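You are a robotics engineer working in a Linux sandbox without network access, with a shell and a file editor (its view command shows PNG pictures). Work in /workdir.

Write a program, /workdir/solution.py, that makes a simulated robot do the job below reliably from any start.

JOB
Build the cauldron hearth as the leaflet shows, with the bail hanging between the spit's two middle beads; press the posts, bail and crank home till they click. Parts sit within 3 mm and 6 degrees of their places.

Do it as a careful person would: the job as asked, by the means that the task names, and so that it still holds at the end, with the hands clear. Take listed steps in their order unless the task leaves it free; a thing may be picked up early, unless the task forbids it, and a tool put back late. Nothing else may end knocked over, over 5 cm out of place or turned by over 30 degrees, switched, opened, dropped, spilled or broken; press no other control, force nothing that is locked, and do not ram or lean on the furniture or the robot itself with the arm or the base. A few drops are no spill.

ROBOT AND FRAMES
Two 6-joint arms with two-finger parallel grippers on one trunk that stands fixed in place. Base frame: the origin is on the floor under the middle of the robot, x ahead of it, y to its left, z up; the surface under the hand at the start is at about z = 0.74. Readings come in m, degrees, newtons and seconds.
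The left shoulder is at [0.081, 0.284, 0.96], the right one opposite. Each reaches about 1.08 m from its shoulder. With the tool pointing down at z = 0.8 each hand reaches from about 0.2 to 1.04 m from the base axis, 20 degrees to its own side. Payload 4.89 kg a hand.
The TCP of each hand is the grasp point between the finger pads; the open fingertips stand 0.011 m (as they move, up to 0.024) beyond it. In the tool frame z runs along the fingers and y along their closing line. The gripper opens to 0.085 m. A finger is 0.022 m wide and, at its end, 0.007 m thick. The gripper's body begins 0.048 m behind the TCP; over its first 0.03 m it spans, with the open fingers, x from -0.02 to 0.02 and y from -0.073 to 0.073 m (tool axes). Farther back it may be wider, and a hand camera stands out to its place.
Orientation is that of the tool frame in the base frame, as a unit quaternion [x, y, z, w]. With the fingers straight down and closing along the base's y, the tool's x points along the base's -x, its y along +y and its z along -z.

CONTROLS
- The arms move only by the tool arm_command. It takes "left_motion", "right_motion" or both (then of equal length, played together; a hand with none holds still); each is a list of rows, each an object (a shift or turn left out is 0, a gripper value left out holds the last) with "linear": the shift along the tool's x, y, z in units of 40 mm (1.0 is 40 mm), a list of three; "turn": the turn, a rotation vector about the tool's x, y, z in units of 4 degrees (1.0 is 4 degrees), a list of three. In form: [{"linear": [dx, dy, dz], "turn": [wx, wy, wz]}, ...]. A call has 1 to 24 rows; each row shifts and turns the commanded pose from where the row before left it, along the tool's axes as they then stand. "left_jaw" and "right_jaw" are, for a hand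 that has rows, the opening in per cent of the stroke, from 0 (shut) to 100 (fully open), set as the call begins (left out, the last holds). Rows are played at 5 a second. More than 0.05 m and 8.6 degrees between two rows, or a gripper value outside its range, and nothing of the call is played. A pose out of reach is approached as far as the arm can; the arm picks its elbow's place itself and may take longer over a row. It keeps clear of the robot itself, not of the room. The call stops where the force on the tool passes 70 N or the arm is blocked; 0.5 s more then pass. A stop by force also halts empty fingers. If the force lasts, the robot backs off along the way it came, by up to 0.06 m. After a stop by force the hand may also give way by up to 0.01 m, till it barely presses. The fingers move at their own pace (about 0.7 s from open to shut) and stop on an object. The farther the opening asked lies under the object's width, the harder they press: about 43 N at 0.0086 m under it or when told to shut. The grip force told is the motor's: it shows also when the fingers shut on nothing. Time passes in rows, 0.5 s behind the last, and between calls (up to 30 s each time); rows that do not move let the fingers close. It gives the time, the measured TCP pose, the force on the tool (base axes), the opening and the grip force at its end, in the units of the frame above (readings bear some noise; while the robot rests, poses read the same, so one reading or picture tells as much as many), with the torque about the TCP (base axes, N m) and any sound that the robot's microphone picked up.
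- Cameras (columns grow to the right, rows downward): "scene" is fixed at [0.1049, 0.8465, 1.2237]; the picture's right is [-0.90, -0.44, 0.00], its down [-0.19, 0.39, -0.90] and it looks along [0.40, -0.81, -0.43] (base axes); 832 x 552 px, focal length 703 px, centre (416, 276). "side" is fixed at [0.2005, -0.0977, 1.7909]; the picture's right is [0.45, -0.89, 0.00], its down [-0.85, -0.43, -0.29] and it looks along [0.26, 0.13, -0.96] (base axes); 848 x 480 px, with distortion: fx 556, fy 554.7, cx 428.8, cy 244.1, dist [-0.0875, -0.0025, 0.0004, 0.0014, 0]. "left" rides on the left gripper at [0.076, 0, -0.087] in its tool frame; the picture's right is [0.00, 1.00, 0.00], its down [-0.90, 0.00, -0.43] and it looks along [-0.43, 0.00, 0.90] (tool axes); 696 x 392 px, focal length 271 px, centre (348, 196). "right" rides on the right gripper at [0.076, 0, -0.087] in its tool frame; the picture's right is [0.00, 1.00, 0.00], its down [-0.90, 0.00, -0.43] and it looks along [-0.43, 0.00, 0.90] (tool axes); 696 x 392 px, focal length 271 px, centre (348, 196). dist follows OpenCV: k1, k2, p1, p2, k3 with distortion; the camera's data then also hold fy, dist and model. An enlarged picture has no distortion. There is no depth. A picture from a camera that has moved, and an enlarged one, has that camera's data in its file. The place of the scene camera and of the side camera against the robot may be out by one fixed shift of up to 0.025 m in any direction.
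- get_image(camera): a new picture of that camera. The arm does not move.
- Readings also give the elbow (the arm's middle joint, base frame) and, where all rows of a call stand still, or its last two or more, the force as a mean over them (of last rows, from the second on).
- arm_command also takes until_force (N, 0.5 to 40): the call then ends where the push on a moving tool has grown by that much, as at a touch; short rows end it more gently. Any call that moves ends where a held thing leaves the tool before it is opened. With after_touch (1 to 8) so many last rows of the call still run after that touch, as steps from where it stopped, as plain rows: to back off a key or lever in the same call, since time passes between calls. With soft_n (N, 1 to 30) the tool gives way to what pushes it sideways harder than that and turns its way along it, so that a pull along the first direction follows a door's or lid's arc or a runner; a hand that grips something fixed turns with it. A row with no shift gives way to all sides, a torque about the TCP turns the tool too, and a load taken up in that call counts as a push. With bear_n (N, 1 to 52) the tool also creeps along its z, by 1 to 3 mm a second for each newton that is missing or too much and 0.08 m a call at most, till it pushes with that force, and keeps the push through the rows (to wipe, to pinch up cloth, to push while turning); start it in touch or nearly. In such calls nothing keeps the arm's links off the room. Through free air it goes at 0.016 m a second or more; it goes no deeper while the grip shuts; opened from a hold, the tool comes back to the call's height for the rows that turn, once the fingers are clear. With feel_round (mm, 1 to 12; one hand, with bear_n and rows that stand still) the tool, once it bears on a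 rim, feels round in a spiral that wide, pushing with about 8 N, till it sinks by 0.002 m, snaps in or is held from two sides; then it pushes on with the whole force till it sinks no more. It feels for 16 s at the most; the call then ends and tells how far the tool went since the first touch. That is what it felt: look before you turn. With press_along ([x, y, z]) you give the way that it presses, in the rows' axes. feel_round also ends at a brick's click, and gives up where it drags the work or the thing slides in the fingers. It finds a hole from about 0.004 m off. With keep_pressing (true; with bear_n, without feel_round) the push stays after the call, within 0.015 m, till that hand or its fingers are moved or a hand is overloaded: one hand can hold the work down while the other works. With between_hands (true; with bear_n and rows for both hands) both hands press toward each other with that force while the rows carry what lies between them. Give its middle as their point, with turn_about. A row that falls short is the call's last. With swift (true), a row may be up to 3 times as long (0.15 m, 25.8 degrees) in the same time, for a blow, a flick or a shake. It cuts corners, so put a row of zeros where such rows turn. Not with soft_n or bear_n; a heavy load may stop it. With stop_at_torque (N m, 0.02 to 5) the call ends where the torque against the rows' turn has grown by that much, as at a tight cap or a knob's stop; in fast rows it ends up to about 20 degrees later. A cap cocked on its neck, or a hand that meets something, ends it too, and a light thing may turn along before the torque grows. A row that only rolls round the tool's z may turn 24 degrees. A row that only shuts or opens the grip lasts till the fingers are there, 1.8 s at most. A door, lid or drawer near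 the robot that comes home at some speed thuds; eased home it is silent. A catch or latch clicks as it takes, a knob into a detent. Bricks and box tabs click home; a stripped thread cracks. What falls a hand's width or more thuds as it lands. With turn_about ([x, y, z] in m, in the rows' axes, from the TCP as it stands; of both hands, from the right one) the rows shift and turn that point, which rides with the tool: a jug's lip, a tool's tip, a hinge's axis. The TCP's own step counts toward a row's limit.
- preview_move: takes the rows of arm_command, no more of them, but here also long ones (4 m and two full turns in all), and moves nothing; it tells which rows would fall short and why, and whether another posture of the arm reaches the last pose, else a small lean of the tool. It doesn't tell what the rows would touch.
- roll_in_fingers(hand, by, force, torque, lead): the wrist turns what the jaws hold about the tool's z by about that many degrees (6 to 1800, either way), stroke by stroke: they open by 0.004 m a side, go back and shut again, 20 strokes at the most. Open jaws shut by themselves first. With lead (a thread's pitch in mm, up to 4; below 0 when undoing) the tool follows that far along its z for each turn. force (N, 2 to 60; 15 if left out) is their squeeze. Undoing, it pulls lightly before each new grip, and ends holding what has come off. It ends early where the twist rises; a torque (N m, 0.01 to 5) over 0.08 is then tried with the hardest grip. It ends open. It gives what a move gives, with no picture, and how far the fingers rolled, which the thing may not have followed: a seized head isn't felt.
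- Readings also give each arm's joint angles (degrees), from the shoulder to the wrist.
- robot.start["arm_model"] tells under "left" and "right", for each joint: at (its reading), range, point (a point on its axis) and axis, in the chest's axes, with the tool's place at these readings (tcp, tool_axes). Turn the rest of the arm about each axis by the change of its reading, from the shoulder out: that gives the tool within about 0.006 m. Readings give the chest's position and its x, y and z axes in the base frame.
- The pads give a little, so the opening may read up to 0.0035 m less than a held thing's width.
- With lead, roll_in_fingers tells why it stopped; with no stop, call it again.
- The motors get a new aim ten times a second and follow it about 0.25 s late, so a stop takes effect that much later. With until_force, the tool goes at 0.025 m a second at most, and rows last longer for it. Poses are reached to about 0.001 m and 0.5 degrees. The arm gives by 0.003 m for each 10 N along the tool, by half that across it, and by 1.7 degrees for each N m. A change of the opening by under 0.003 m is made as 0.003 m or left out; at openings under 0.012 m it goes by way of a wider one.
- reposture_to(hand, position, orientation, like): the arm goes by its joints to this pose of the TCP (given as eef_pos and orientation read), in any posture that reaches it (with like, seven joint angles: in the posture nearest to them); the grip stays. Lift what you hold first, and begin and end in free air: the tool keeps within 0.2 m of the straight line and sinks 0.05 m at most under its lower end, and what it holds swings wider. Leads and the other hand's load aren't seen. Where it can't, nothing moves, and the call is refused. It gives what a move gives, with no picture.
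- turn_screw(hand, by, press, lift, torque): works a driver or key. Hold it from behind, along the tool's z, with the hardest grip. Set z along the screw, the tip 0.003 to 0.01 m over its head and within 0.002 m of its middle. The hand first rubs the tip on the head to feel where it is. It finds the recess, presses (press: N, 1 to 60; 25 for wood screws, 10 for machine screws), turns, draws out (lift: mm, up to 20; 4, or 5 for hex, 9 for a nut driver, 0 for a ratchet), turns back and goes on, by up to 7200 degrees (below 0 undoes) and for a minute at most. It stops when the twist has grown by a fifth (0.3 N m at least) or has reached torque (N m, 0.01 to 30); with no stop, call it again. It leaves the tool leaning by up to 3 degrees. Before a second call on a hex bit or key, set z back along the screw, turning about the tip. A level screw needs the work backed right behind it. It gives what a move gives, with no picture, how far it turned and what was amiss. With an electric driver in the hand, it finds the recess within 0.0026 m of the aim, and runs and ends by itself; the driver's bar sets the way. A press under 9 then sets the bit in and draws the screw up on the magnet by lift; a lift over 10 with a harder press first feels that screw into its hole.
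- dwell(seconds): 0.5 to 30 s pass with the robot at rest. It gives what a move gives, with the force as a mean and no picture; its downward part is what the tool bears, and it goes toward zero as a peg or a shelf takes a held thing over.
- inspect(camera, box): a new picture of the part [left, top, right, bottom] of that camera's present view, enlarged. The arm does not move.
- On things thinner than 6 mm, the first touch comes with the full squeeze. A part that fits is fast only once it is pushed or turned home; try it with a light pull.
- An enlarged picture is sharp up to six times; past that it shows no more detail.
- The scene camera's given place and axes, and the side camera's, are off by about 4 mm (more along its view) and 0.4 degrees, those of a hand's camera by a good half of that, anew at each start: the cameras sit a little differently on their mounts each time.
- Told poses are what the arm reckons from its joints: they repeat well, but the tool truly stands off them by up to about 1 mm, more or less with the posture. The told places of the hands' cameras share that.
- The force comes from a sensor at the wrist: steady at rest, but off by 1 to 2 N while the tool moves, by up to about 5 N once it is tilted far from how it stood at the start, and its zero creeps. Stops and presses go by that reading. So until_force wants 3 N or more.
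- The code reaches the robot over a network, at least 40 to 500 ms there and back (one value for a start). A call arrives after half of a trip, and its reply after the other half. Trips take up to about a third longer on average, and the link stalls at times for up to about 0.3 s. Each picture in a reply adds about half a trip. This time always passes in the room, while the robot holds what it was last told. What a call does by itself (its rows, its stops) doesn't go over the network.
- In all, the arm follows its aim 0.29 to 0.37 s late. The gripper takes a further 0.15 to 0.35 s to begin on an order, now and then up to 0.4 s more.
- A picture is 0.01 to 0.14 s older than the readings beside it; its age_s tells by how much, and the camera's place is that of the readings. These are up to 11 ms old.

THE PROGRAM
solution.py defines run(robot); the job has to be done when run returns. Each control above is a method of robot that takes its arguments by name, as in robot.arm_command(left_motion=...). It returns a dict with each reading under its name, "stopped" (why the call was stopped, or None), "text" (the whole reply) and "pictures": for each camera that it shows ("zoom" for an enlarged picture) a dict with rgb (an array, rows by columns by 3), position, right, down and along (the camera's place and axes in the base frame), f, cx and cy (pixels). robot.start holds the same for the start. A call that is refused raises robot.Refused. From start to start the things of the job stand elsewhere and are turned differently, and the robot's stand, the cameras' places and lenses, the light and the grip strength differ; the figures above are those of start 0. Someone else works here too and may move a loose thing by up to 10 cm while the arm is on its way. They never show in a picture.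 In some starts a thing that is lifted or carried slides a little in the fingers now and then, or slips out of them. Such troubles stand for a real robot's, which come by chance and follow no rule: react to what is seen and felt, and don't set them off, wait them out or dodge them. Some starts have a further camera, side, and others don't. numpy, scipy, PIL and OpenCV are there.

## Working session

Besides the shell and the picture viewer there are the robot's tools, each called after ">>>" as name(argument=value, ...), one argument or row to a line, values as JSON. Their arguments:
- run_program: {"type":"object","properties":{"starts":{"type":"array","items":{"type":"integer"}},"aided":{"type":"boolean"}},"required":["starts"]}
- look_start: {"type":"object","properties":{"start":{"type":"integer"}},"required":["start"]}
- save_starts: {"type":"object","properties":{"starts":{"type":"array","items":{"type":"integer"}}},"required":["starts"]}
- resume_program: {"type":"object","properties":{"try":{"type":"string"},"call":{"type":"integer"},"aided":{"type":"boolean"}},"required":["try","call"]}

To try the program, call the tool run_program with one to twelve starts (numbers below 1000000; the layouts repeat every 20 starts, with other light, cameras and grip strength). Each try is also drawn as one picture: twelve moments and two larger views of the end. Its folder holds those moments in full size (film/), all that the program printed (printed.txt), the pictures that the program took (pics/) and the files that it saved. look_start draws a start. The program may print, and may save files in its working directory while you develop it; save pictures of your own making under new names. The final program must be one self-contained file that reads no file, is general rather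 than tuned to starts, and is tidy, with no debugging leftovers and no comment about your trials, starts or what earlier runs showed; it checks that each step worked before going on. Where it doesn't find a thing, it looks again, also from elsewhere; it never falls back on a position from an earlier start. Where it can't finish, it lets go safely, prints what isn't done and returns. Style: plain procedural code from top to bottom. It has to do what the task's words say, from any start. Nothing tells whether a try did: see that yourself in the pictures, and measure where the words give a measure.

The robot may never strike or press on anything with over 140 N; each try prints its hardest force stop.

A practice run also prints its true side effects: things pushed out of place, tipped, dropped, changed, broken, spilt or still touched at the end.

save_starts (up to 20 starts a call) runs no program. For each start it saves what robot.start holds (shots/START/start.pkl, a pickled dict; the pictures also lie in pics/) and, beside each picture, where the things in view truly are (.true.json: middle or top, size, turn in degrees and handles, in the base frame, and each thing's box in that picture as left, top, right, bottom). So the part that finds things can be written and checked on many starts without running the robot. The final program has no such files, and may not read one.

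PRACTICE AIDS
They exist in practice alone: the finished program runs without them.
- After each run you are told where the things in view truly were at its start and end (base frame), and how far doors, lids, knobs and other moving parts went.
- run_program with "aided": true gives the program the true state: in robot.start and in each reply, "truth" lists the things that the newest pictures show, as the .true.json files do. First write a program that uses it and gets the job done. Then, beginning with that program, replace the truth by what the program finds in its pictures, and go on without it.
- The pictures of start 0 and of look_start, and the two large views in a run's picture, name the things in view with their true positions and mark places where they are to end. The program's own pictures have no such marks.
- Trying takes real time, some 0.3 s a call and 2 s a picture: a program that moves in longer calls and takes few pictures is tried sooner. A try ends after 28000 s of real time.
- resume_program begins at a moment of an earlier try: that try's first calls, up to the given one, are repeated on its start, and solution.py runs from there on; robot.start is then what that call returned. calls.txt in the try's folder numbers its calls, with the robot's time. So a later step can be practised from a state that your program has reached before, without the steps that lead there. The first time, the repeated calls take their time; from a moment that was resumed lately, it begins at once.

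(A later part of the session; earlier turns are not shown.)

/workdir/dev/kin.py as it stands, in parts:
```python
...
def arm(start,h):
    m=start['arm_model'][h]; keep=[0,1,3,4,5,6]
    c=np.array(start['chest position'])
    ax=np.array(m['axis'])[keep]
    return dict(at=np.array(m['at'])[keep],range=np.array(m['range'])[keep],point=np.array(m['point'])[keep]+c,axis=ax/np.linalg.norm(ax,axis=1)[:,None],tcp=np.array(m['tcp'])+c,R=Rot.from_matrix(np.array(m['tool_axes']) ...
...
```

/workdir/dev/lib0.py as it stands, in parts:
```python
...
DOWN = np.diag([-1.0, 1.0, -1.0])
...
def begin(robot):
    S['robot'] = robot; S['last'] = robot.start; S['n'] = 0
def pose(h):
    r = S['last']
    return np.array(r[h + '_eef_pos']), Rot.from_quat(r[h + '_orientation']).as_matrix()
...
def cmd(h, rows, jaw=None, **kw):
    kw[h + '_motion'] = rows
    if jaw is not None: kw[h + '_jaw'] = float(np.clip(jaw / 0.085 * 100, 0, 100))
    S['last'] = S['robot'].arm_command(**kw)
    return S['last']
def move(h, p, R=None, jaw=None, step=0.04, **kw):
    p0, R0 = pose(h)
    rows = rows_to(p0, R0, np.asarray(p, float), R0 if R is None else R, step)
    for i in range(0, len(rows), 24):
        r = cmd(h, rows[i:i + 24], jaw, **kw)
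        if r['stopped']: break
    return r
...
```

View /tmp/a.png

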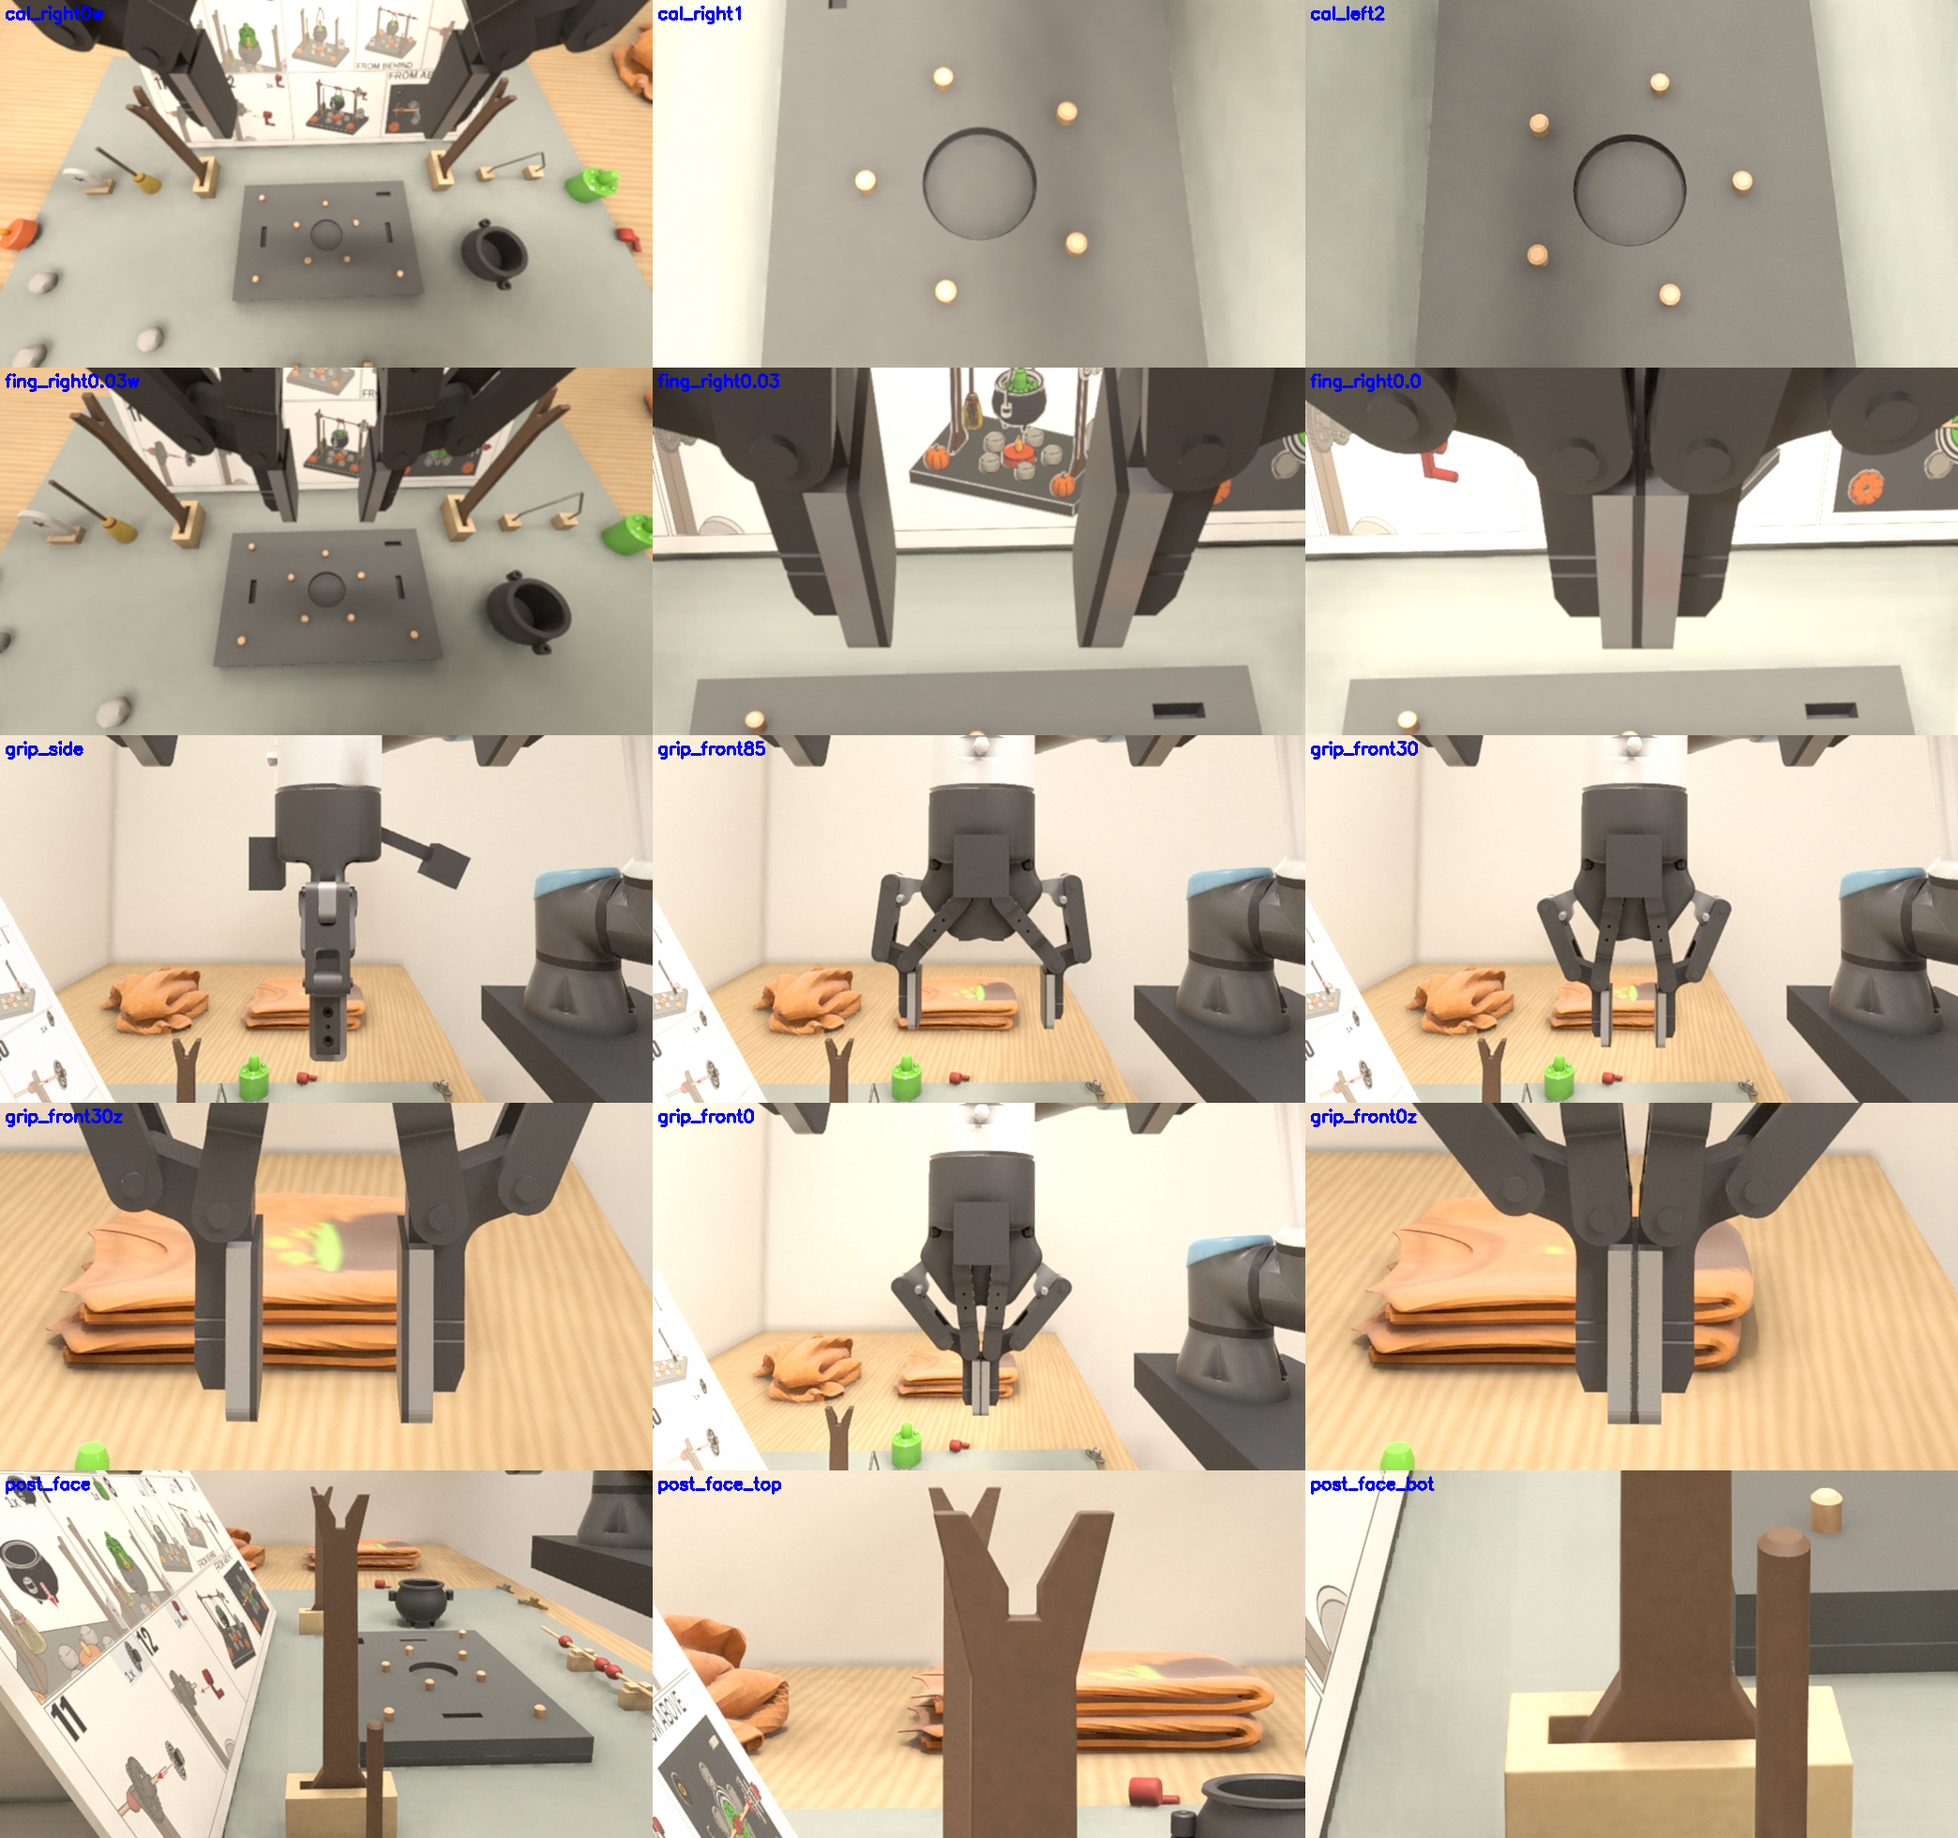

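```bash
cd /workdir/dev; cat > e1.py <<'EOF'
def run(robot):
    begin(robot)
    np.set_printoptions(precision=1,suppress=True,linewidth=150)
    h='right'
    move(h,[0.48,-0.03,0.95],DOWN); cmd(h,[{}])
    p0,R=pose(h); c=np.zeros(3)
    def step(ds,extra=[]):
        nonlocal c
        cmd(h,[{'linear':list(map(float,R.T@np.array(d,float)/40))} for d in ds]+extra); c=c+np.sum(ds,0)
        return (pose(h)[0]-p0)*1000-c
    for ax in range(3):
        d=np.zeros(3); d[ax]=0.3
        out=[step([d]) for i in range(7)]+[step([-d]) for i in range(7)]
        print('axis',ax); print(np.array(out).T)
    print('up/down 8 with shifts')
    out=[]
    for s in [(0,0,0),(0,0,0),(0.3,0,0),(0.3,0,0),(0,0.3,0),(0,0.3,0),(0,-0.3,0),(-0.3,0,0)]:
        out.append(step([np.array([0,0,8])+s,[0,0,-4],[0,0,-4]],[{}]))
    print(np.array(out).T)
    print('diag'); out=[]
    for s in [(0,0,0),(0,0,0),(0.3,0,0),(0.3,0,0),(0,0.3,0),(0,0.3,0),(0,-0.3,0),(-0.3,0,0)]:
        out.append(step([np.array([4,4,8])+s,[-2,-2,-4],[-2,-2,-4]],[{}]))
    print(np.array(out).T)
EOF
cat lib0.py e1.py > ../solution.py
```

```text
(no output)
```

>>> run_program(
  starts=[0,1,2],
)

```text
start 0: the program ran to its end; ended at 64 s after 60 calls; force stops 0; side effects: none; picture: runs/006_start0/film.png
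truly, at the start (base frame, m): hearth base middle [0.484, 0.038, 0.757], turned -88.0 degrees; fire light middle [0.488, 0.402, 0.762], turned 132.0 degrees; hearth stone middle [0.292, 0.185, 0.753], turned -89.0 degrees; hearth stone middle [0.366, 0.327, 0.753], turned 49.0 degrees; hearth stone middle [0.307, 0.343, 0.753], turned -4.0 degrees; hearth stone middle [0.435, 0.346, 0.753], turned 168.0 degrees; hearth stone middle [0.381, 0.215, 0.753], turned -162.0 degrees; small pumpkin middle [0.308, 0.388, 0.758], turned -127.0 degrees; small pumpkin middle [0.281, 0.233, 0.756], turned 43.0 degrees; toy broom middle [0.552, 0.265, 0.792], turned -88.0 degrees; headstone middle [0.55, 0.33, 0.771], turned -88.0 degrees; lugged cauldron middle [0.459, -0.138, 0.769], turned 2.0 degrees; potion plug middle [0.545, -0.297, 0.77], turned 156.0 degrees; beaded spit middle [0.349, 0.022, 0.762], turned -178.0 degrees; big spit gear middle [0.296, -0.225, 0.75], turned -141.0 degrees; little spit gear middle [0.3, -0.31, 0.749], turned -63.0 degrees
truly, at the end (base frame, m): hearth base middle [0.484, 0.038, 0.757], turned -88.0 degrees; fire light middle [0.488, 0.402, 0.762], turned 132.0 degrees; hearth stone middle [0.292, 0.185, 0.753], turned -89.0 degrees; hearth stone middle [0.366, 0.327, 0.753], turned 49.0 degrees; hearth stone middle [0.307, 0.343, 0.753], turned -4.0 degrees; hearth stone middle [0.435, 0.346, 0.753], turned 168.0 degrees; hearth stone middle [0.381, 0.215, 0.753], turned -162.0 degrees; small pumpkin middle [0.308, 0.388, 0.758], turned -127.0 degrees; small pumpkin middle [0.281, 0.233, 0.756], turned 43.0 degrees; toy broom middle [0.552, 0.265, 0.792], turned -88.0 degrees; headstone middle [0.55, 0.33, 0.771], turned -88.0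 degrees; lugged cauldron middle [0.459, -0.138, 0.769], turned 2.0 degrees; potion plug middle [0.545, -0.297, 0.77], turned 156.0 degrees; beaded spit middle [0.349, 0.022, 0.762], turned -178.0 degrees; big spit gear middle [0.296, -0.225, 0.75], turned -141.0 degrees; little spit gear middle [0.3, -0.31, 0.749], turned -63.0 degrees
axis 0
[[ 0.2 -0.  -0.3 -0.2  0.6  0.3 -0.   0.3  0.6  0.9  0.3  0.6  0.5  0.8]
 [ 0.4  0.5  0.5 -0.3  0.1  0.1  0.1  0.1  0.1  0.1 -0.1 -0.1  0.7  0.7]
 [-0.1 -0.1 -0.1  0.1  0.   0.   0.   0.   0.   0.   0.2  0.2  0.1  0.1]]
axis 1
[[ 0.8  0.8  0.1  0.1  0.1  0.1 -0.2 -0.2  0.5  0.5  0.5  0.8  0.8  0.8]
 [ 0.4  0.1  0.7  0.4  0.1 -0.2  0.2  0.6  0.   0.3  0.6  0.   0.3  0.6]
 [ 0.1  0.1  0.   0.   0.   0.   0.2  0.2  0.1  0.1  0.1  0.1  0.1  0.1]]
axis 2
[[ 0.8  0.   0.1  0.1 -0.1  0.   0.   0.   0.   0.  -0.1 -0.2 -0.2  0.1]
 [ 0.6  0.   0.   0.   0.4  0.4  0.4  0.4  0.4  0.4  0.3  0.3  0.3  0.3]
 [-0.2  0.4  0.1 -0.2  0.5  0.2 -0.1  0.2  0.5  0.8  0.2  0.5  0.8  0. ]]
up/down 8 with shifts
[[ 0.   0.   0.5  0.5  0.1 -0.  -0.1  0.2]
 [ 0.3  0.3  0.5 -0.2  0.4  0.1  0.4  0.4]
 [ 0.5  0.2  0.4  0.2  0.4  0.8  0.7  0.3]]
diag
[[ 0.6  0.5  0.5  0.7  0.5  0.6  0.4  0.8]
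 [ 0.3  0.2  0.4  0.5  0.4 -0.1  0.4  0.3]
 [-0.1  0.   0.5  0.6  0.4  0.1  0.3  0.5]]

start 1: the program ran to its end; ended at 82 s after 60 calls; force stops 0; side effects: none; picture: runs/006_start1/film.png
truly, at the start (base frame, m): hearth base middle [0.482, -0.022, 0.757], turned -88.0 degrees; fire light middle [0.605, 0.288, 0.762], turned -104.0 degrees; hearth stone middle [0.308, 0.312, 0.753], turned 152.0 degrees; hearth stone middle [0.52, 0.249, 0.753], turned 85.0 degrees; hearth stone middle [0.589, 0.238, 0.753], turned -179.0 degrees; hearth stone middle [0.346, 0.173, 0.753], turned 165.0 degrees; hearth stone middle [0.634, 0.221, 0.753], turned -163.0 degrees; small pumpkin middle [0.364, 0.113, 0.758], turned -10.0 degrees; small pumpkin middle [0.464, 0.134, 0.758], turned 56.0 degrees; toy broom middle [0.55, 0.206, 0.792], turned -88.0 degrees; headstone middle [0.548, 0.271, 0.771], turned -88.0 degrees; lugged cauldron middle [0.458, -0.197, 0.769], turned 2.0 degrees; potion plug middle [0.373, -0.262, 0.77], turned 62.0 degrees; beaded spit middle [0.348, -0.038, 0.762], turned -178.0 degrees; big spit gear middle [0.31, -0.182, 0.751], turned 178.0 degrees; little spit gear middle [0.471, -0.373, 0.751], turned -6.0 degrees
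truly, at the end (base frame, m): hearth base middle [0.482, -0.022, 0.757], turned -88.0 degrees; fire light middle [0.605, 0.288, 0.762], turned -104.0 degrees; hearth stone middle [0.308, 0.312, 0.753], turned 152.0 degrees; hearth stone middle [0.52, 0.249, 0.753], turned 85.0 degrees; hearth stone middle [0.589, 0.238, 0.753], turned -179.0 degrees; hearth stone middle [0.346, 0.173, 0.753], turned 165.0 degrees; hearth stone middle [0.634, 0.221, 0.753], turned -163.0 degrees; small pumpkin middle [0.364, 0.113, 0.758], turned -10.0 degrees; small pumpkin middle [0.464, 0.134, 0.758], turned 56.0 degrees; toy broom middle [0.55, 0.206, 0.792], turned -88.0 degrees; headstone middle [0.548, 0.271, 0.771], turned -88.0 degrees; lugged cauldron middle [0.458, -0.197, 0.769], turned 2.0 degrees; potion plug middle [0.373, -0.262, 0.77], turned 62.0 degrees; beaded spit middle [0.348, -0.038, 0.762], turned -178.0 degrees; big spit gear middle [0.31, -0.182, 0.751], turned 178.0 degrees; little spit gear middle [0.471, -0.373, 0.751], turned -6.0 degrees
axis 0
[[-0.3  0.3  0.   0.1  0.6  0.4  0.1  0.4  0.7  0.2  0.4  0.7  1.   0.1]
 [ 0.   0.5  0.5 -0.5 -0.2 -0.2 -0.2 -0.2 -0.2 -0.4 -0.4 -0.4 -0.4 -0.1]
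 [ 0.   0.2  0.2  0.1  0.3  0.2  0.2  0.2  0.2  0.1  0.1  0.1  0.1 -0.1]]
axis 1
[[ 0.2 -0.1  0.   0.  -0.2 -0.2  0.5  0.5  0.5  0.5  0.2  0.2  0.5  0.5]
 [-0.4  0.3 -0.2 -0.5 -0.1 -0.4 -0.3 -0.   0.3  0.6 -0.2  0.1 -0.2  0.2]
 [-0.2 -0.1 -0.1 -0.1  0.   0.   0.   0.   0.   0.   0.1  0.   0.   0. ]]
axis 2
[[ 0.5  0.5  0.4  0.4  0.4  0.4  0.5  0.5  0.5  0.4  0.3  0.3  0.3  0.3]
 [ 0.2  0.2  0.2  0.2  0.2  0.3  0.3  0.3  0.3  0.3  0.3  0.3  0.2  0.2]
 [-0.3 -0.6  0.2 -0.1 -0.4  0.  -0.3  0.   0.3 -0.4 -0.1  0.2 -0.2  0.1]]
up/down 8 with shifts
[[ 0.4  0.3  0.  -0.1  0.  -0.1  0.1  0.4]
 [ 0.2  0.3  0.3 -0.5  0.1  0.   0.  -0.1]
 [-0.1  0.  -0.1 -0.2 -0.4  0.2 -0.3 -0.1]]
diag
[[ 0.5  0.5  0.6 -0.2  0.6  0.7  0.5  0.7]
 [-0.1 -0.2  0.1  0.2  0.5 -0.2 -0.1 -0.2]
 [ 0.5 -0.3  0.  -0.2  0.1 -0.4  0.3  0.2]]

start 2: the program ran to its end; ended at 73 s after 60 calls; force stops 0; side effects: none; picture: runs/006_start2/film.png
truly, at the start (base frame, m): hearth base middle [0.608, 0.068, 0.757], turned -93.0 degrees; fire light middle [0.552, 0.231, 0.762], turned -93.0 degrees; hearth stone middle [0.616, 0.218, 0.753], turned 76.0 degrees; hearth stone middle [0.443, 0.463, 0.747], turned 88.0 degrees; hearth stone middle [0.426, 0.314, 0.751], turned -66.0 degrees; hearth stone middle [0.749, 0.357, 0.753], turned 160.0 degrees; hearth stone middle [0.796, 0.334, 0.753], turned -116.0 degrees; small pumpkin middle [0.571, 0.338, 0.758], turned 23.0 degrees; small pumpkin middle [0.382, 0.266, 0.752], turned 125.0 degrees; toy broom middle [0.695, 0.288, 0.792], turned -93.0 degrees; headstone middle [0.698, 0.353, 0.771], turned -93.0 degrees; lugged cauldron middle [0.569, -0.106, 0.769], turned -3.0 degrees; potion plug middle [0.706, -0.26, 0.77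], turned 132.0 degrees; beaded spit middle [0.473, 0.063, 0.762], turned 177.0 degrees; big spit gear middle [0.402, -0.034, 0.749], turned 66.0 degrees; little spit gear middle [0.509, 0.072, 0.751], turned 47.0 degrees
truly, at the end (base frame, m): hearth base middle [0.608, 0.068, 0.757], turned -93.0 degrees; fire light middle [0.552, 0.231, 0.762], turned -93.0 degrees; hearth stone middle [0.616, 0.218, 0.753], turned 76.0 degrees; hearth stone middle [0.443, 0.463, 0.747], turned 88.0 degrees; hearth stone middle [0.426, 0.314, 0.751], turned -66.0 degrees; hearth stone middle [0.749, 0.357, 0.753], turned 160.0 degrees; hearth stone middle [0.796, 0.334, 0.753], turned -116.0 degrees; small pumpkin middle [0.571, 0.338, 0.758], turned 23.0 degrees; small pumpkin middle [0.382, 0.266, 0.752], turned 125.0 degrees; toy broom middle [0.695, 0.288, 0.792], turned -93.0 degrees; headstone middle [0.698, 0.353, 0.771], turned -93.0 degrees; lugged cauldron middle [0.569, -0.106, 0.769], turned -3.0 degrees; potion plug middle [0.706, -0.26, 0.77], turned 132.0 degrees; beaded spit middle [0.473, 0.063, 0.762], turned 177.0 degrees; big spit gear middle [0.402, -0.034, 0.749], turned 66.0 degrees; little spit gear middle [0.509, 0.072, 0.751], turned 47.0 degrees
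axis 0
[[-0.3 -0.6  0.  -0.3 -0.6  0.2 -0.3 -0.   0.3 -0.1  0.2 -0.   0.3 -0.3]
 [ 0.   0.   0.4  0.3  0.3 -0.2 -0.1 -0.1 -0.1 -0.4 -0.4  0.3  0.3 -0.1]
 [ 0.   0.   0.   0.   0.  -0.1  0.  -0.1 -0.1 -0.1 -0.1  0.  -0.1  0.2]]
axis 1
[[-0.3 -0.3 -0.1  0.   0.   0.  -0.4 -0.4 -0.1 -0.1 -0.1 -0.1 -0.5 -0.5]
 [-0.4 -0.7  0.3  0.1 -0.3 -0.6  0.1  0.3 -0.   0.3  0.5  0.8 -0.5 -0.2]
 [ 0.1  0.1  0.   0.   0.   0.  -0.2 -0.2 -0.1 -0.1 -0.1 -0.1  0.2  0.2]]
axis 2
[[-0.5 -0.5 -0.5 -0.5 -0.4 -0.4 -0.4 -0.4 -0.4 -0.4 -0.4 -0.4 -0.4 -0.5]
 [-0.2 -0.1 -0.1 -0.1 -0.1 -0.1 -0.1 -0.1 -0.1 -0.1  0.   0.   0.  -0.1]
 [-0.1  0.4  0.  -0.3  0.6  0.3 -0.   0.3  0.6  0.9  0.1  0.4  0.7  0.2]]
up/down 8 with shifts
[[-0.6 -0.6 -0.3 -0.1 -0.5 -0.4 -0.5 -0.2]
 [-0.1 -0.1  0.3 -0.3  0.1 -0.2  0.1 -0.1]
 [ 0.4  0.3  0.4  0.5  0.8  0.   0.4  0.3]]
diag
[[-0.1 -0.3 -0.3 -0.3 -0.4 -0.3 -0.3 -0.3]
 [-0.3 -0.1  0.1  0.5 -0.2 -0.2 -0.1 -0.6]
 [ 0.2  0.2 -0.1  0.9  0.4  0.   0.5  0.2]]
```

```bash
cd /workdir/dev; cat > e1.py <<'EOF'
def run(robot):
    begin(robot)
    np.set_printoptions(precision=1,suppress=True,linewidth=150)
    h='right'
    move(h,[0.48,-0.03,0.95],DOWN); cmd(h,[{}])
    p0,R=pose(h); c=np.zeros(3)
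    def step(ds,extra=[],**kw):
        nonlocal c
        cmd(h,[{'linear':list(map(float,R.T@np.array(d,float)/40))} for d in ds]+extra,**kw); c=c+np.sum(ds,0)
        return (pose(h)[0]-p0)*1000-c
    Z=[0,0,0]
    print('big, several directions'); out=[]
    for d in [(20,20,20),(-20,20,20),(20,-20,20),(-20,-20,20),(20,20,-20),(20,20,20),(20,0,20),(20,0,20)]:
        d=np.array(d); out.append(step([d,Z,-d],[{},{}]))
    print(np.array(out).T)
    print('big, shifts'); out=[]
    d=np.array([-10,25,20])
    for s in [(0,0,0),(0,0,0),(0.3,0,0),(0.3,0,0),(0,0.3,0),(0,0.3,0),(0,0,0.3),(0,0,0.3),(0.3,0,0),(0,0.3,0)]:
        out.append(step([d+s,Z,-d],[{},{}]))
    print(np.array(out).T)
    print('slow descent'); out=[]
    for k in range(12): out.append(step([[0,0,-1.]]*2))
    print(np.array(out).T)
    print('slow ascent, force mode'); out=[]
    for k in range(8): out.append(step([[0,0,1.]]*3,until_force=5))
    print(np.array(out).T)
    print('soft'); out=[]
    for k in range(8): out.append(step([[0.3,0,-1.]],soft_n=5))
    print(np.array(out).T)
EOF
cat lib0.py e1.py > ../solution.py
```

```text
(no output)
```

>>> run_program(
  starts=[1],
)

```text
start 1: the program ran to its end; ended at 78 s after 48 calls; force stops 0; side effects: none; picture: runs/007_start1/film.png
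truly, at the start (base frame, m): hearth base middle [0.482, -0.022, 0.757], turned -88.0 degrees; fire light middle [0.605, 0.288, 0.762], turned -104.0 degrees; hearth stone middle [0.308, 0.312, 0.753], turned 152.0 degrees; hearth stone middle [0.52, 0.249, 0.753], turned 85.0 degrees; hearth stone middle [0.589, 0.238, 0.753], turned -179.0 degrees; hearth stone middle [0.346, 0.173, 0.753], turned 165.0 degrees; hearth stone middle [0.634, 0.221, 0.753], turned -163.0 degrees; small pumpkin middle [0.364, 0.113, 0.758], turned -10.0 degrees; small pumpkin middle [0.464, 0.134, 0.758], turned 56.0 degrees; toy broom middle [0.55, 0.206, 0.792], turned -88.0 degrees; headstone middle [0.548, 0.271, 0.771], turned -88.0 degrees; lugged cauldron middle [0.458, -0.197, 0.769], turned 2.0 degrees; potion plug middle [0.373, -0.262, 0.77], turned 62.0 degrees; beaded spit middle [0.348, -0.038, 0.762], turned -178.0 degrees; big spit gear middle [0.31, -0.182, 0.751], turned 178.0 degrees; little spit gear middle [0.471, -0.373, 0.751], turned -6.0 degrees
truly, at the end (base frame, m): hearth base middle [0.482, -0.022, 0.757], turned -88.0 degrees; fire light middle [0.605, 0.288, 0.762], turned -104.0 degrees; hearth stone middle [0.308, 0.312, 0.753], turned 152.0 degrees; hearth stone middle [0.52, 0.249, 0.753], turned 85.0 degrees; hearth stone middle [0.589, 0.238, 0.753], turned -179.0 degrees; hearth stone middle [0.346, 0.173, 0.753], turned 165.0 degrees; hearth stone middle [0.634, 0.221, 0.753], turned -163.0 degrees; small pumpkin middle [0.364, 0.113, 0.758], turned -10.0 degrees; small pumpkin middle [0.464, 0.134, 0.758], turned 56.0 degrees; toy broom middle [0.55, 0.206, 0.792], turned -88.0 degrees; headstone middle [0.548, 0.271, 0.771], turned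 -88.0 degrees; lugged cauldron middle [0.458, -0.197, 0.769], turned 2.0 degrees; potion plug middle [0.373, -0.262, 0.77], turned 62.0 degrees; beaded spit middle [0.348, -0.038, 0.762], turned -178.0 degrees; big spit gear middle [0.31, -0.182, 0.751], turned 178.0 degrees; little spit gear middle [0.471, -0.373, 0.751], turned -6.0 degrees
big, several directions
[[ 0.   0.   0.   0.1  0.  -0.4 -0.1  0.2]
 [-0.2 -0.2  0.  -0.3  0.1  0.2  0.1 -0.2]
 [ 0.2 -0.3  0.1 -0.1 -0.4  0.   0.   0.4]]
big, shifts
[[-0.3 -0.6 -0.  -0.1  0.3  0.2  0.1 -0.1  0.  -0.1]
 [ 0.3  0.3 -0.1  0.3  0.1  0.1 -0.1 -0.4 -0.1 -0. ]
 [-0.3  0.1  0.   0.4 -0.3  0.2  0.3  0.   0.1 -0.3]]
slow descent
[[-0.1 -0.1  0.  -0.2 -0.2 -0.1 -0.1 -0.2 -0.2 -0.2  0.   0.1]
 [ 0.3  0.2  0.2  0.3  0.3  0.2  0.1  0.2  0.3  0.3  0.4  0.6]
 [-0.4 -0.3 -0.2  0.2 -0.3  0.   0.1 -0.1 -0.1 -0.2 -0.5 -0.3]]
slow ascent, force mode
[[ 0.  -0.2  0.  -0.2  0.  -0.1 -0.1 -0.3]
 [ 0.5  0.2  0.3  0.2  0.2  0.5  0.2  0.3]
 [-0.3  0.2  0.4  0.4  0.5  0.   0.1  0.1]]
soft
[[-0.5  0.5  0.2 -0.1  0.5  0.3 -0.3 -0.5]
 [ 0.5 -0.3 -0.2 -0.2 -0.1 -0.   0.1  0.1]
 [ 0.1  0.2  0.3  0.2  0.1  0.1 -0.2  0.1]]
```

```bash
mkdir -p /workdir/dev/src && cd /workdir/dev && cat > src/10_geom.py <<'EOF'
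import cv2
import numpy as np
from scipy.spatial.transform import Rotation

MM = 0.001
X, Y, Z = np.eye(3)


# ---------------------------------------------------------------- poses (4 x 4 matrices)

def shift(*v):
    T = np.eye(4)
    T[:3, 3] = np.ravel(v)
    return T


def turn(axis, degrees):
    T = np.eye(4)
    T[:3, :3] = Rotation.from_rotvec(unit(axis) * np.radians(degrees)).as_matrix()
    return T


def unit(v):
    v = np.asarray(v, float)
    return v / np.maximum(np.linalg.norm(v, axis=-1, keepdims=True), 1e-12)


def length(v):
    return float(np.linalg.norm(v))


def inv(T):
    return np.linalg.inv(T)


def apply(T, points):
    return np.asarray(points, float) @ T[:3, :3].T + T[:3, 3]


def frame(origin, z, x):
    """The pose at origin with this z axis and its x axis as near to x as can be."""
    z = unit(z)
    y = unit(np.cross(z, x))
    T = shift(origin)
    T[:3, :3] = np.column_stack([np.cross(y, z), y, z])
    return T


def nudged(T, twist):
    """T shifted by twist[:3] and turned about its own origin by twist[3:], both in base axes."""
    out = shift(T[:3, 3] + twist[:3])
    out[:3, :3] = Rotation.from_rotvec(twist[3:]).as_matrix() @ T[:3, :3]
    return out


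def twist_between(A, B):
    return np.r_[B[:3, 3] - A[:3, 3], Rotation.from_matrix(B[:3, :3] @ A[:3, :3].T).as_rotvec()]


def angle(a, b):
    return float(np.degrees(np.arccos(np.clip(unit(a) @ unit(b), -1, 1))))


def heading(v):
    return float(np.degrees(np.arctan2(v[1], v[0])))


def bearing(degrees):
    return np.array([np.cos(np.radians(degrees)), np.sin(np.radians(degrees)), 0.0])

EOF
cat > util.py <<'EOF'
import pickle, glob, os, sys, json
import numpy as np, cv2
np.set_printoptions(precision=4,suppress=True,linewidth=170)
def load_src(g, upto='99'):
    for f in sorted(glob.glob('/workdir/dev/src/*.py')):
        if os.path.basename(f)[:2] <= upto:
            exec(compile(open(f).read(), f, 'exec'), g)
def pk(run,n): return pickle.load(open(f'/workdir/runs/{run}/{n}.pkl','rb'))
def rectify(view, T, xr, yr, px=0.2, grid=5, gamma=0.8):
    """picture of plane z=0 of T; x to the right, y up; ranges in mm"""
    xs=np.arange(xr[0],xr[1],px); ys=np.arange(yr[1],yr[0],-px)
    P=np.stack(list(np.meshgrid(xs,ys))+[np.zeros((len(ys),len(xs)))],-1)*1e-3
    M=np.linalg.inv(view['pose'])@T
    C=P@M[:3,:3].T+M[:3,3]
    uv=(C[...,:2]/C[...,2:]*view['f']+view['centre']).astype(np.float32)
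    im=cv2.remap(view['rgb'],uv[...,0],uv[...,1],cv2.INTER_CUBIC)[...,::-1]
    im=(255*(im/255.)**gamma).astype(np.uint8)
    ov=im.copy()
    for x in np.arange(np.ceil(xr[0]/grid)*grid,xr[1],grid):
        u=int(round((x-xr[0])/px)); cv2.line(ov,(u,0),(u,im.shape[0]),(255,0,0),1)
    for y in np.arange(np.ceil(yr[0]/grid)*grid,yr[1],grid):
        v=int(round((yr[1]-y)/px)); cv2.line(ov,(0,v),(im.shape[1],v),(255,0,0),1)
    im=cv2.addWeighted(im,0.75,ov,0.25,0)
    for x in np.arange(np.ceil(xr[0]/grid/2)*grid*2,xr[1],2*grid):
        cv2.putText(im,f'{x:g}',(int((x-xr[0])/px)+1,im.shape[0]-3),0,0.4,(255,0,0),1)
    for y in np.arange(np.ceil(yr[0]/grid/2)*grid*2,yr[1],2*grid):
        cv2.putText(im,f'{y:g}',(1,int((yr[1]-y)/px)-2),0,0.4,(255,0,0),1)
    return im
def tile(ims,cols,path='/tmp/a.png'):
    rows=[]
    for i in range(0,len(ims),cols):
        r=ims[i:i+cols]; H=max(a.shape[0] for a in r)
        rows.append(np.hstack([np.pad(a,((0,H-a.shape[0]+3),(0,3),(0,0))) for a in r]))
    W=max(r.shape[1] for r in rows)
    cv2.imwrite(path,np.vstack([np.pad(r,((0,0),(0,W-r.shape[1]),(0,0))) for r in rows]))
EOF
cat > src/20_shapes.py <<'EOF'

# ---------------------------------------------------------------- triangle meshes (sizes in mm)

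def solid(points, faces):
    points, faces = np.asarray(points, float) * MM, np.asarray(faces)
    if np.linalg.det(points[faces]).sum() < 0:
        faces = faces[:, ::-1]
    return points, faces


def band(rings, sides):
    """The faces that join so many rings of so many points each."""
    i, j = np.meshgrid(np.arange(rings - 1) * sides, np.arange(sides))
    a, b = (i + j).ravel(), (i + (j + 1) % sides).ravel()
    return np.r_[np.c_[a, b, b + sides], np.c_[a, b + sides, a + sides]]


def lathe(profile, sides=32):
    """A solid turned about z from (radius, height) pairs, closed at both ends."""
    profile = [(0.01, profile[0][1])] + list(profile) + [(0.01, profile[-1][1])]
    a = np.arange(sides) * 2 * np.pi / sides
    points = np.concatenate([np.c_[r * np.cos(a), r * np.sin(a), np.full(sides, z)] for r, z in profile])
    return solid(points, band(len(profile), sides))


def ball(radius):
    a = np.radians(np.arange(-75, 90, 25))
    return lathe(list(zip(radius * np.cos(a), radius * np.sin(a))), 16)


def plate(outline, low, high):
    """An anticlockwise outline in x and y, drawn out along z."""
    outline, n = np.array(outline, float), len(outline)
    left, cap = list(range(n)), []
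    while len(left) > 2:
        ear = left[:3]
        a, b, c = outline[ear]
        others = outline[left[3:]]
        covered = (side_of(a, b, others) > 0) & (side_of(b, c, others) > 0) & (side_of(c, a, others) >= 0)
        if side_of(a, b, c) > 0 and not covered.any():
            cap.append(ear)
            left.pop(1)
        left = left[1:] + left[:1]
    points = np.r_[np.c_[outline, np.full(n, low)], np.c_[outline, np.full(n, high)]]
    return solid(points, np.r_[band(2, n), np.array(cap)[:, ::-1], np.array(cap) + n])


def side_of(a, b, p):
    return (b[..., 0] - a[..., 0]) * (p[..., 1] - a[..., 1]) - (b[..., 1] - a[..., 1]) * (p[..., 0] - a[..., 0])


def mirrored(half):
    return list(half) + [(-x, y) for x, y in half[::-1] if x > 0]


def block(x, y, z):
    return plate([(x[0], y[0]), (x[1], y[0]), (x[1], y[1]), (x[0], y[1])], *z)


def placed(piece, T):
    return apply(T, piece[0]), piece[1]


def at(x, y, z=0.0):
    return shift(x * MM, y * MM, z * MM)


def rod(a, b, radius):
    along = np.subtract(b, a)
    piece = lathe([(radius, 0), (radius, length(along))], 16)
    return placed(piece, frame(np.multiply(a, MM), along, [0.1, 1, 0]))


def ring(radius, z, x=0.0, y=0.0):
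    return [(x + radius * np.cos(a), y + radius * np.sin(a), z) for a in np.arange(32) * np.pi / 16]


def oblong(x, y, half_x, half_y, z=0.0):
    return [(x + i * half_x, y + j * half_y, z) for i, j in ((-1, -1), (1, -1), (1, 1), (-1, 1))]


def shape(pieces, drawn=(), crease=50):
    """Joins pieces into one mesh with its edges. drawn: closed lines that show on its faces."""
    starts = np.cumsum([0] + [len(points) for points, _ in pieces])
    points = np.concatenate([points for points, _ in pieces])
    faces = np.concatenate([faces + start for (_, faces), start in zip(pieces, starts)])
    corners = points[faces]
    normals = unit(np.cross(corners[:, 1] - corners[:, 0], corners[:, 2] - corners[:, 0]))
    sides = np.sort(faces[:, [0, 1, 1, 2, 2, 0]].reshape(-1, 2), axis=1)
    order = np.lexsort(sides.T)
    twin = (sides[order[:-1]] == sides[order[1:]]).all(1)
    first, second = order[:-1][twin], order[1:][twin]
    bend = (normals[first // 3] * normals[second // 3]).sum(1)
    first, second, bend = first[bend < 0.99999], second[bend < 0.99999], bend[bend < 0.99999]
    lines = [np.stack([loop, np.roll(loop, 1, axis=0)], 1) * MM for loop in map(np.array, drawn)]
    return dict(points=points, faces=faces, normals=normals, edges=points[sides[first]],
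                beside=np.c_[first // 3, second // 3], sharp=bend < np.cos(np.radians(crease)),
                lines=np.concatenate(lines + [np.zeros((0, 2, 3))]))

EOF
cat > src/40_fit.py <<'EOF'

# ---------------------------------------------------------------- fitting shapes to pictures

def as_view(picture, correction):
    told = shift(picture['position'])
    axes = np.column_stack([picture['right'], picture['down'], picture['along']])
    told[:3, :3] = Rotation.from_matrix(axes).as_matrix()
    lab = cv2.cvtColor(picture['rgb'].astype(np.float32) / 255, cv2.COLOR_RGB2Lab)
    return dict(pose=told @ correction, told=told, f=picture['f'], rgb=picture['rgb'],
                centre=np.array([picture['cx'], picture['cy']]) - 0.5,
                lab=cv2.GaussianBlur(lab, (0, 0), 0.8) * np.float32([1, 1.5, 1.5]), screens=[])


def project(view, points):
    """Pixels and depths of points of the base frame."""
    c = apply(inv(view['pose']), points)
    return c[..., :2] / np.maximum(c[..., 2:], 1e-3) * view['f'] + view['centre'], c[..., 2]


def rays(view, pixels):
    flat = (np.asarray(pixels, float) - view['centre']) / view['f']
    return np.concatenate([flat, np.ones_like(flat[..., :1])], -1) @ view['pose'][:3, :3].T


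def on_level(view, pixels, z):
    d, eye = rays(view, pixels), view['pose'][:3, 3]
    return eye + d * (z - eye[2]) / d[..., 2:]


def in_picture(view, pixels, margin=3):
    size = np.array(view['rgb'].shape[1::-1])
    return ((pixels > margin) & (pixels < size - 1 - margin)).all(-1)


def sample(image, pixels):
    pixels = pixels.astype(np.float32)
    return cv2.remap(image, pixels[..., 0], pixels[..., 1], cv2.INTER_LINEAR, borderMode=cv2.BORDER_REPLICATE)


def facing(form, T, view):
    eye = apply(inv(T), view['pose'][:3, 3])
    return ((eye - form['points'][form['faces'][:, 0]]) * form['normals']).sum(1) > 0


def hidden(view, points, solids):
    """Which points lie behind one of the solids, given as (shape, pose)."""
    pixels, depth = project(view, points)
    out = np.zeros(len(points), bool)
    for form, T in solids:
        uv, z = project(view, apply(T, form['points']))
        faces = form['faces'][facing(form, T, view) & (z[form['faces']] > 0.01).all(1)]
        corners = uv[faces]
        low, high = corners.min(1), corners.max(1)
        i, j = np.nonzero((pixels[:, :1] >= low[:, 0]) & (pixels[:, :1] <= high[:, 0])
                          & (pixels[:, 1:] >= low[:, 1]) & (pixels[:, 1:] <= high[:, 1]))
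        a, b, c = corners[j].transpose(1, 0, 2)
        shares = np.c_[side_of(b, c, pixels[i]), side_of(c, a, pixels[i]), side_of(a, b, pixels[i])]
        shares /= np.minimum(shares.sum(1, keepdims=True), -1e-12)
        nearness = (shares / z[faces[j]]).sum(1)
        out[i[(shares > 0).all(1) & (nearness * (depth[i] - 0.4 * MM) > 1)]] = True
    return out


def outline(view, form, T, others=(), count=260):
    """Points on the visible edges of a shape: its frame's coordinates and each edge's normal in the picture."""
    front = facing(form, T, view)[form['beside']]
    shown = (front[:, 0] != front[:, 1]) | (form['sharp'] & front.any(1))
    edges = np.r_[form['edges'][shown], form['lines']]
    ends, depth = project(view, apply(T, edges))
    step = ends[:, 1] - ends[:, 0]
    span = np.linalg.norm(step, axis=1) * (depth > 0.02).all(1)
    total = np.cumsum(span)
    marks = np.arange(0.5, min(total[-1] / 2.5, 20 * count)) * max(2.5, total[-1] / (20 * count))
    k = np.minimum(np.searchsorted(total, marks), len(span) - 1)
    points = edges[k, 1] + (edges[k, 0] - edges[k, 1]) * ((total[k] - marks) / np.maximum(span[k], 1e-9))[:, None]
    keep = np.flatnonzero(in_picture(view, project(view, apply(T, points))[0]))
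    keep = keep[::len(keep) // (2 * count) + 1]
    keep = keep[~hidden(view, apply(T, points[keep]), [(form, T)] + list(others) + view['screens'])]
    return points[keep], unit(step[k[keep]] @ [[0, 1], [-1, 0]])


def edge_strength(view, pixels, normals, reach):
    """How sharply the colour changes along each normal, out to reach pixels on both sides."""
    gap = max(0.7, reach / 30)
    offsets = np.arange(-np.ceil(reach / gap) - 2, np.ceil(reach / gap) + 3) * gap
    lines = pixels[:, None] + normals[:, None] * offsets[:, None]
    along = (normals @ [[0, 1], [-1, 0]])[:, None]
    colour = sum(sample(view['lab'], lines + along * s) for s in (-3, -1.5, 0, 1.5, 3)) / 5
    sideways = (sample(view['lab'], lines + along * 1.5) - sample(view['lab'], lines - along * 1.5)) / 3
    across = np.linalg.norm(colour[:, 2:] - colour[:, :-2], axis=2) / (2 * gap)
    strength = across - 0.5 * np.linalg.norm(sideways[:, 1:-1], axis=2)
    return offsets[1:-1], np.maximum(strength, 0) * in_picture(view, lines[:, 1:-1], 1), across


def edges_near(view, pixels, normals, reach):
    """The four clearest edges along each normal: their offsets in pixels and their clearness from 0 to 1."""
    offsets, strength, across = edge_strength(view, pixels, normals, reach)
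    before, here, after = across[:, :-2], across[:, 1:-1], across[:, 2:]
    peaks = np.where((here > before) & (here >= after), strength[:, 1:-1], 0)
    exact = offsets[1:-1] + (offsets[1] - offsets[0]) * (after - before) / np.maximum(
        2 * (2 * here - before - after), 1e-6)
    best = np.argsort(-peaks, axis=1)[:, :4]
    peaks = np.take_along_axis(peaks, best, 1)
    return np.take_along_axis(exact, best, 1) * (peaks > 0), peaks ** 2 / (peaks ** 2 + 1.2 ** 2)


def body(form, T, slack_mm, slack_degrees, axes=np.eye(4)):
    """A shape to be fitted, with how far it may be off along and about the given axes."""
    slack = np.r_[np.ones(3) * slack_mm * MM, np.radians(np.ones(3) * slack_degrees)]
    basis = np.kron(np.eye(2), axes[:3, :3])
    return dict(form=form, pose=T, guess=T, trust=basis @ np.diag(slack ** -2.0) @ basis.T, score=0.0, scores=[])


def matches(view, item, others, reach):
    """Edges near a body's outline (offsets in m), and how a shift or turn of the body changes the offsets."""
    local, normals = outline(view, item['form'], item['pose'], others)
    if len(local) < 8:
        return None
    points = apply(item['pose'], local)
    pixels, depth = project(view, points)
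    offsets, clearness = edges_near(view, pixels, normals, max(3.0, reach * view['f'] / np.median(depth)))
    push = np.c_[normals, -(normals * (pixels - view['centre'])).sum(1) / view['f']] @ view['pose'][:3, :3].T
    return dict(points=points, push=push, offsets=offsets * (depth / view['f'])[:, None], clearness=clearness,
                pixel=np.median(depth) / view['f'])


def lever(match, origin):
    return np.c_[match['push'], np.cross(match['points'] - origin, match['push'])]


def fit(views, bodies, reach=3 * MM, cameras=()):
    """Moves the bodies till their outlines lie on the pictures' edges, and scores each by the share that does.

    cameras: (views, slack in mm, slack in degrees) for views whose common camera may be off too.
    """
    cameras = [(group, body(None, np.eye(4), mm, degrees)) for group, mm, degrees in cameras]
    unknowns = list(bodies) + [error for _, error in cameras]
    size = 6 * len(unknowns)
    reaches = [reach * 0.6 ** k for k in range(12) if reach * 0.6 ** k > 0.5 * MM] + [0.5 * MM, 0.4 * MM]
    for reach in reaches:
        found = []
        for view in views:
            for n, item in enumerate(bodies):
                match = matches(view, item, [(b['form'], b['pose']) for b in bodies if b is not item], reach)
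                if match is None:
                    continue
                J = np.zeros((len(match['points']), size))
                J[:, 6 * n:6 * n + 6] = lever(match, item['pose'][:3, 3])
                for k, (group, _) in enumerate(cameras, len(bodies)):
                    if any(view is member for member in group):
                        J[:, 6 * k:6 * k + 6] = -lever(match, view['pose'][:3, 3]) @ np.kron(
                            np.eye(2), view['pose'][:3, :3])
                found.append((item, match, J))
        step = np.zeros(size)
        for width in reach * np.array([0.6, 0.5, 0.4, 0.35]):
            H, g = np.zeros((size, size)), np.zeros(size)
            for n, item in enumerate(unknowns):
                H[6 * n:6 * n + 6, 6 * n:6 * n + 6] = item['trust']
                g[6 * n:6 * n + 6] = item['trust'] @ twist_between(item['pose'], item['guess'])
            for _, match, J in found:
                spread = max(width, 0.7 * match['pixel'])
                odds = match['clearness'] * np.exp(-0.5 * ((match['offsets'] - (J @ step)[:, None]) / spread) ** 2)
                odds *= min(1.0, 60 / len(J)) / (odds.sum(1, keepdims=True) + 0.15) / spread ** 2
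                H += J.T @ (J * odds.sum(1)[:, None])
                g += J.T @ (odds * match['offsets']).sum(1)
            step = np.linalg.solve(H, g)
        for n, item in enumerate(unknowns):
            item['pose'] = nudged(item['pose'], step[6 * n:6 * n + 6])
            item['doubt'] = np.sqrt(np.diag(np.linalg.inv(H))[6 * n:6 * n + 6])
        for k, (group, _) in enumerate(cameras, len(bodies)):
            for view in group:
                view['pose'] = view['pose'] @ nudged(np.eye(4), step[6 * k:6 * k + 6])
    for item in bodies:
        hits = [(m['clearness'] * (abs(m['offsets'] - (J @ step)[:, None]) < max(0.3 * MM, m['pixel']))).max(1)
                for owner, m, J in found if owner is item]
        item['scores'] = [float(h.mean()) for h in hits]
        item['score'] = float(np.concatenate(hits).mean()) if hits else 0.0

EOF
cat >> util.py <<'EOF'
def overlay(g, view, bodies, scale=1, crop=False):
    im=(255*(view['rgb'][...,::-1]/255.)**0.8).astype(np.uint8)
    im=cv2.resize(im,None,fx=scale,fy=scale,interpolation=cv2.INTER_CUBIC)
    allp=[]
    for k,b in enumerate(bodies):
        loc,n=g['outline'](view,b['form'],b['pose'],[(o['form'],o['pose']) for o in bodies if o is not b],count=500)
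        uv=(g['project'](view,g['apply'](b['pose'],loc))[0]+0.5)*scale-0.5
        if k==0: allp=uv
        for u,v in uv: cv2.circle(im,(int(round(u)),int(round(v))),0 if scale<2 else 1,[(255,0,0),(255,0,255),(0,160,0),(255,255,0)][k%4],-1)
    if crop and len(allp):
        lo=np.maximum(allp.min(0)-25,0).astype(int); hi=(allp.max(0)+25).astype(int)
        im=im[lo[1]:hi[1],lo[0]:hi[0]]
    return im[::-1,::-1].copy()
EOF
cat > t.py <<'EOF'
from util import *
load_src(globals())
I=np.eye(4)
B=shift(0.484,0.038,0.762)@turn(Z,2)
v=as_view(pk('005_start0','cal_right0'),I); w=as_view(pk('004_start0','base_top'),I)
tile([rectify(w,B@turn(Z,-90),(-105,105),(-70,70),0.15,5)],1)
EOF
python3 t.py
```

```text
(no output)
```

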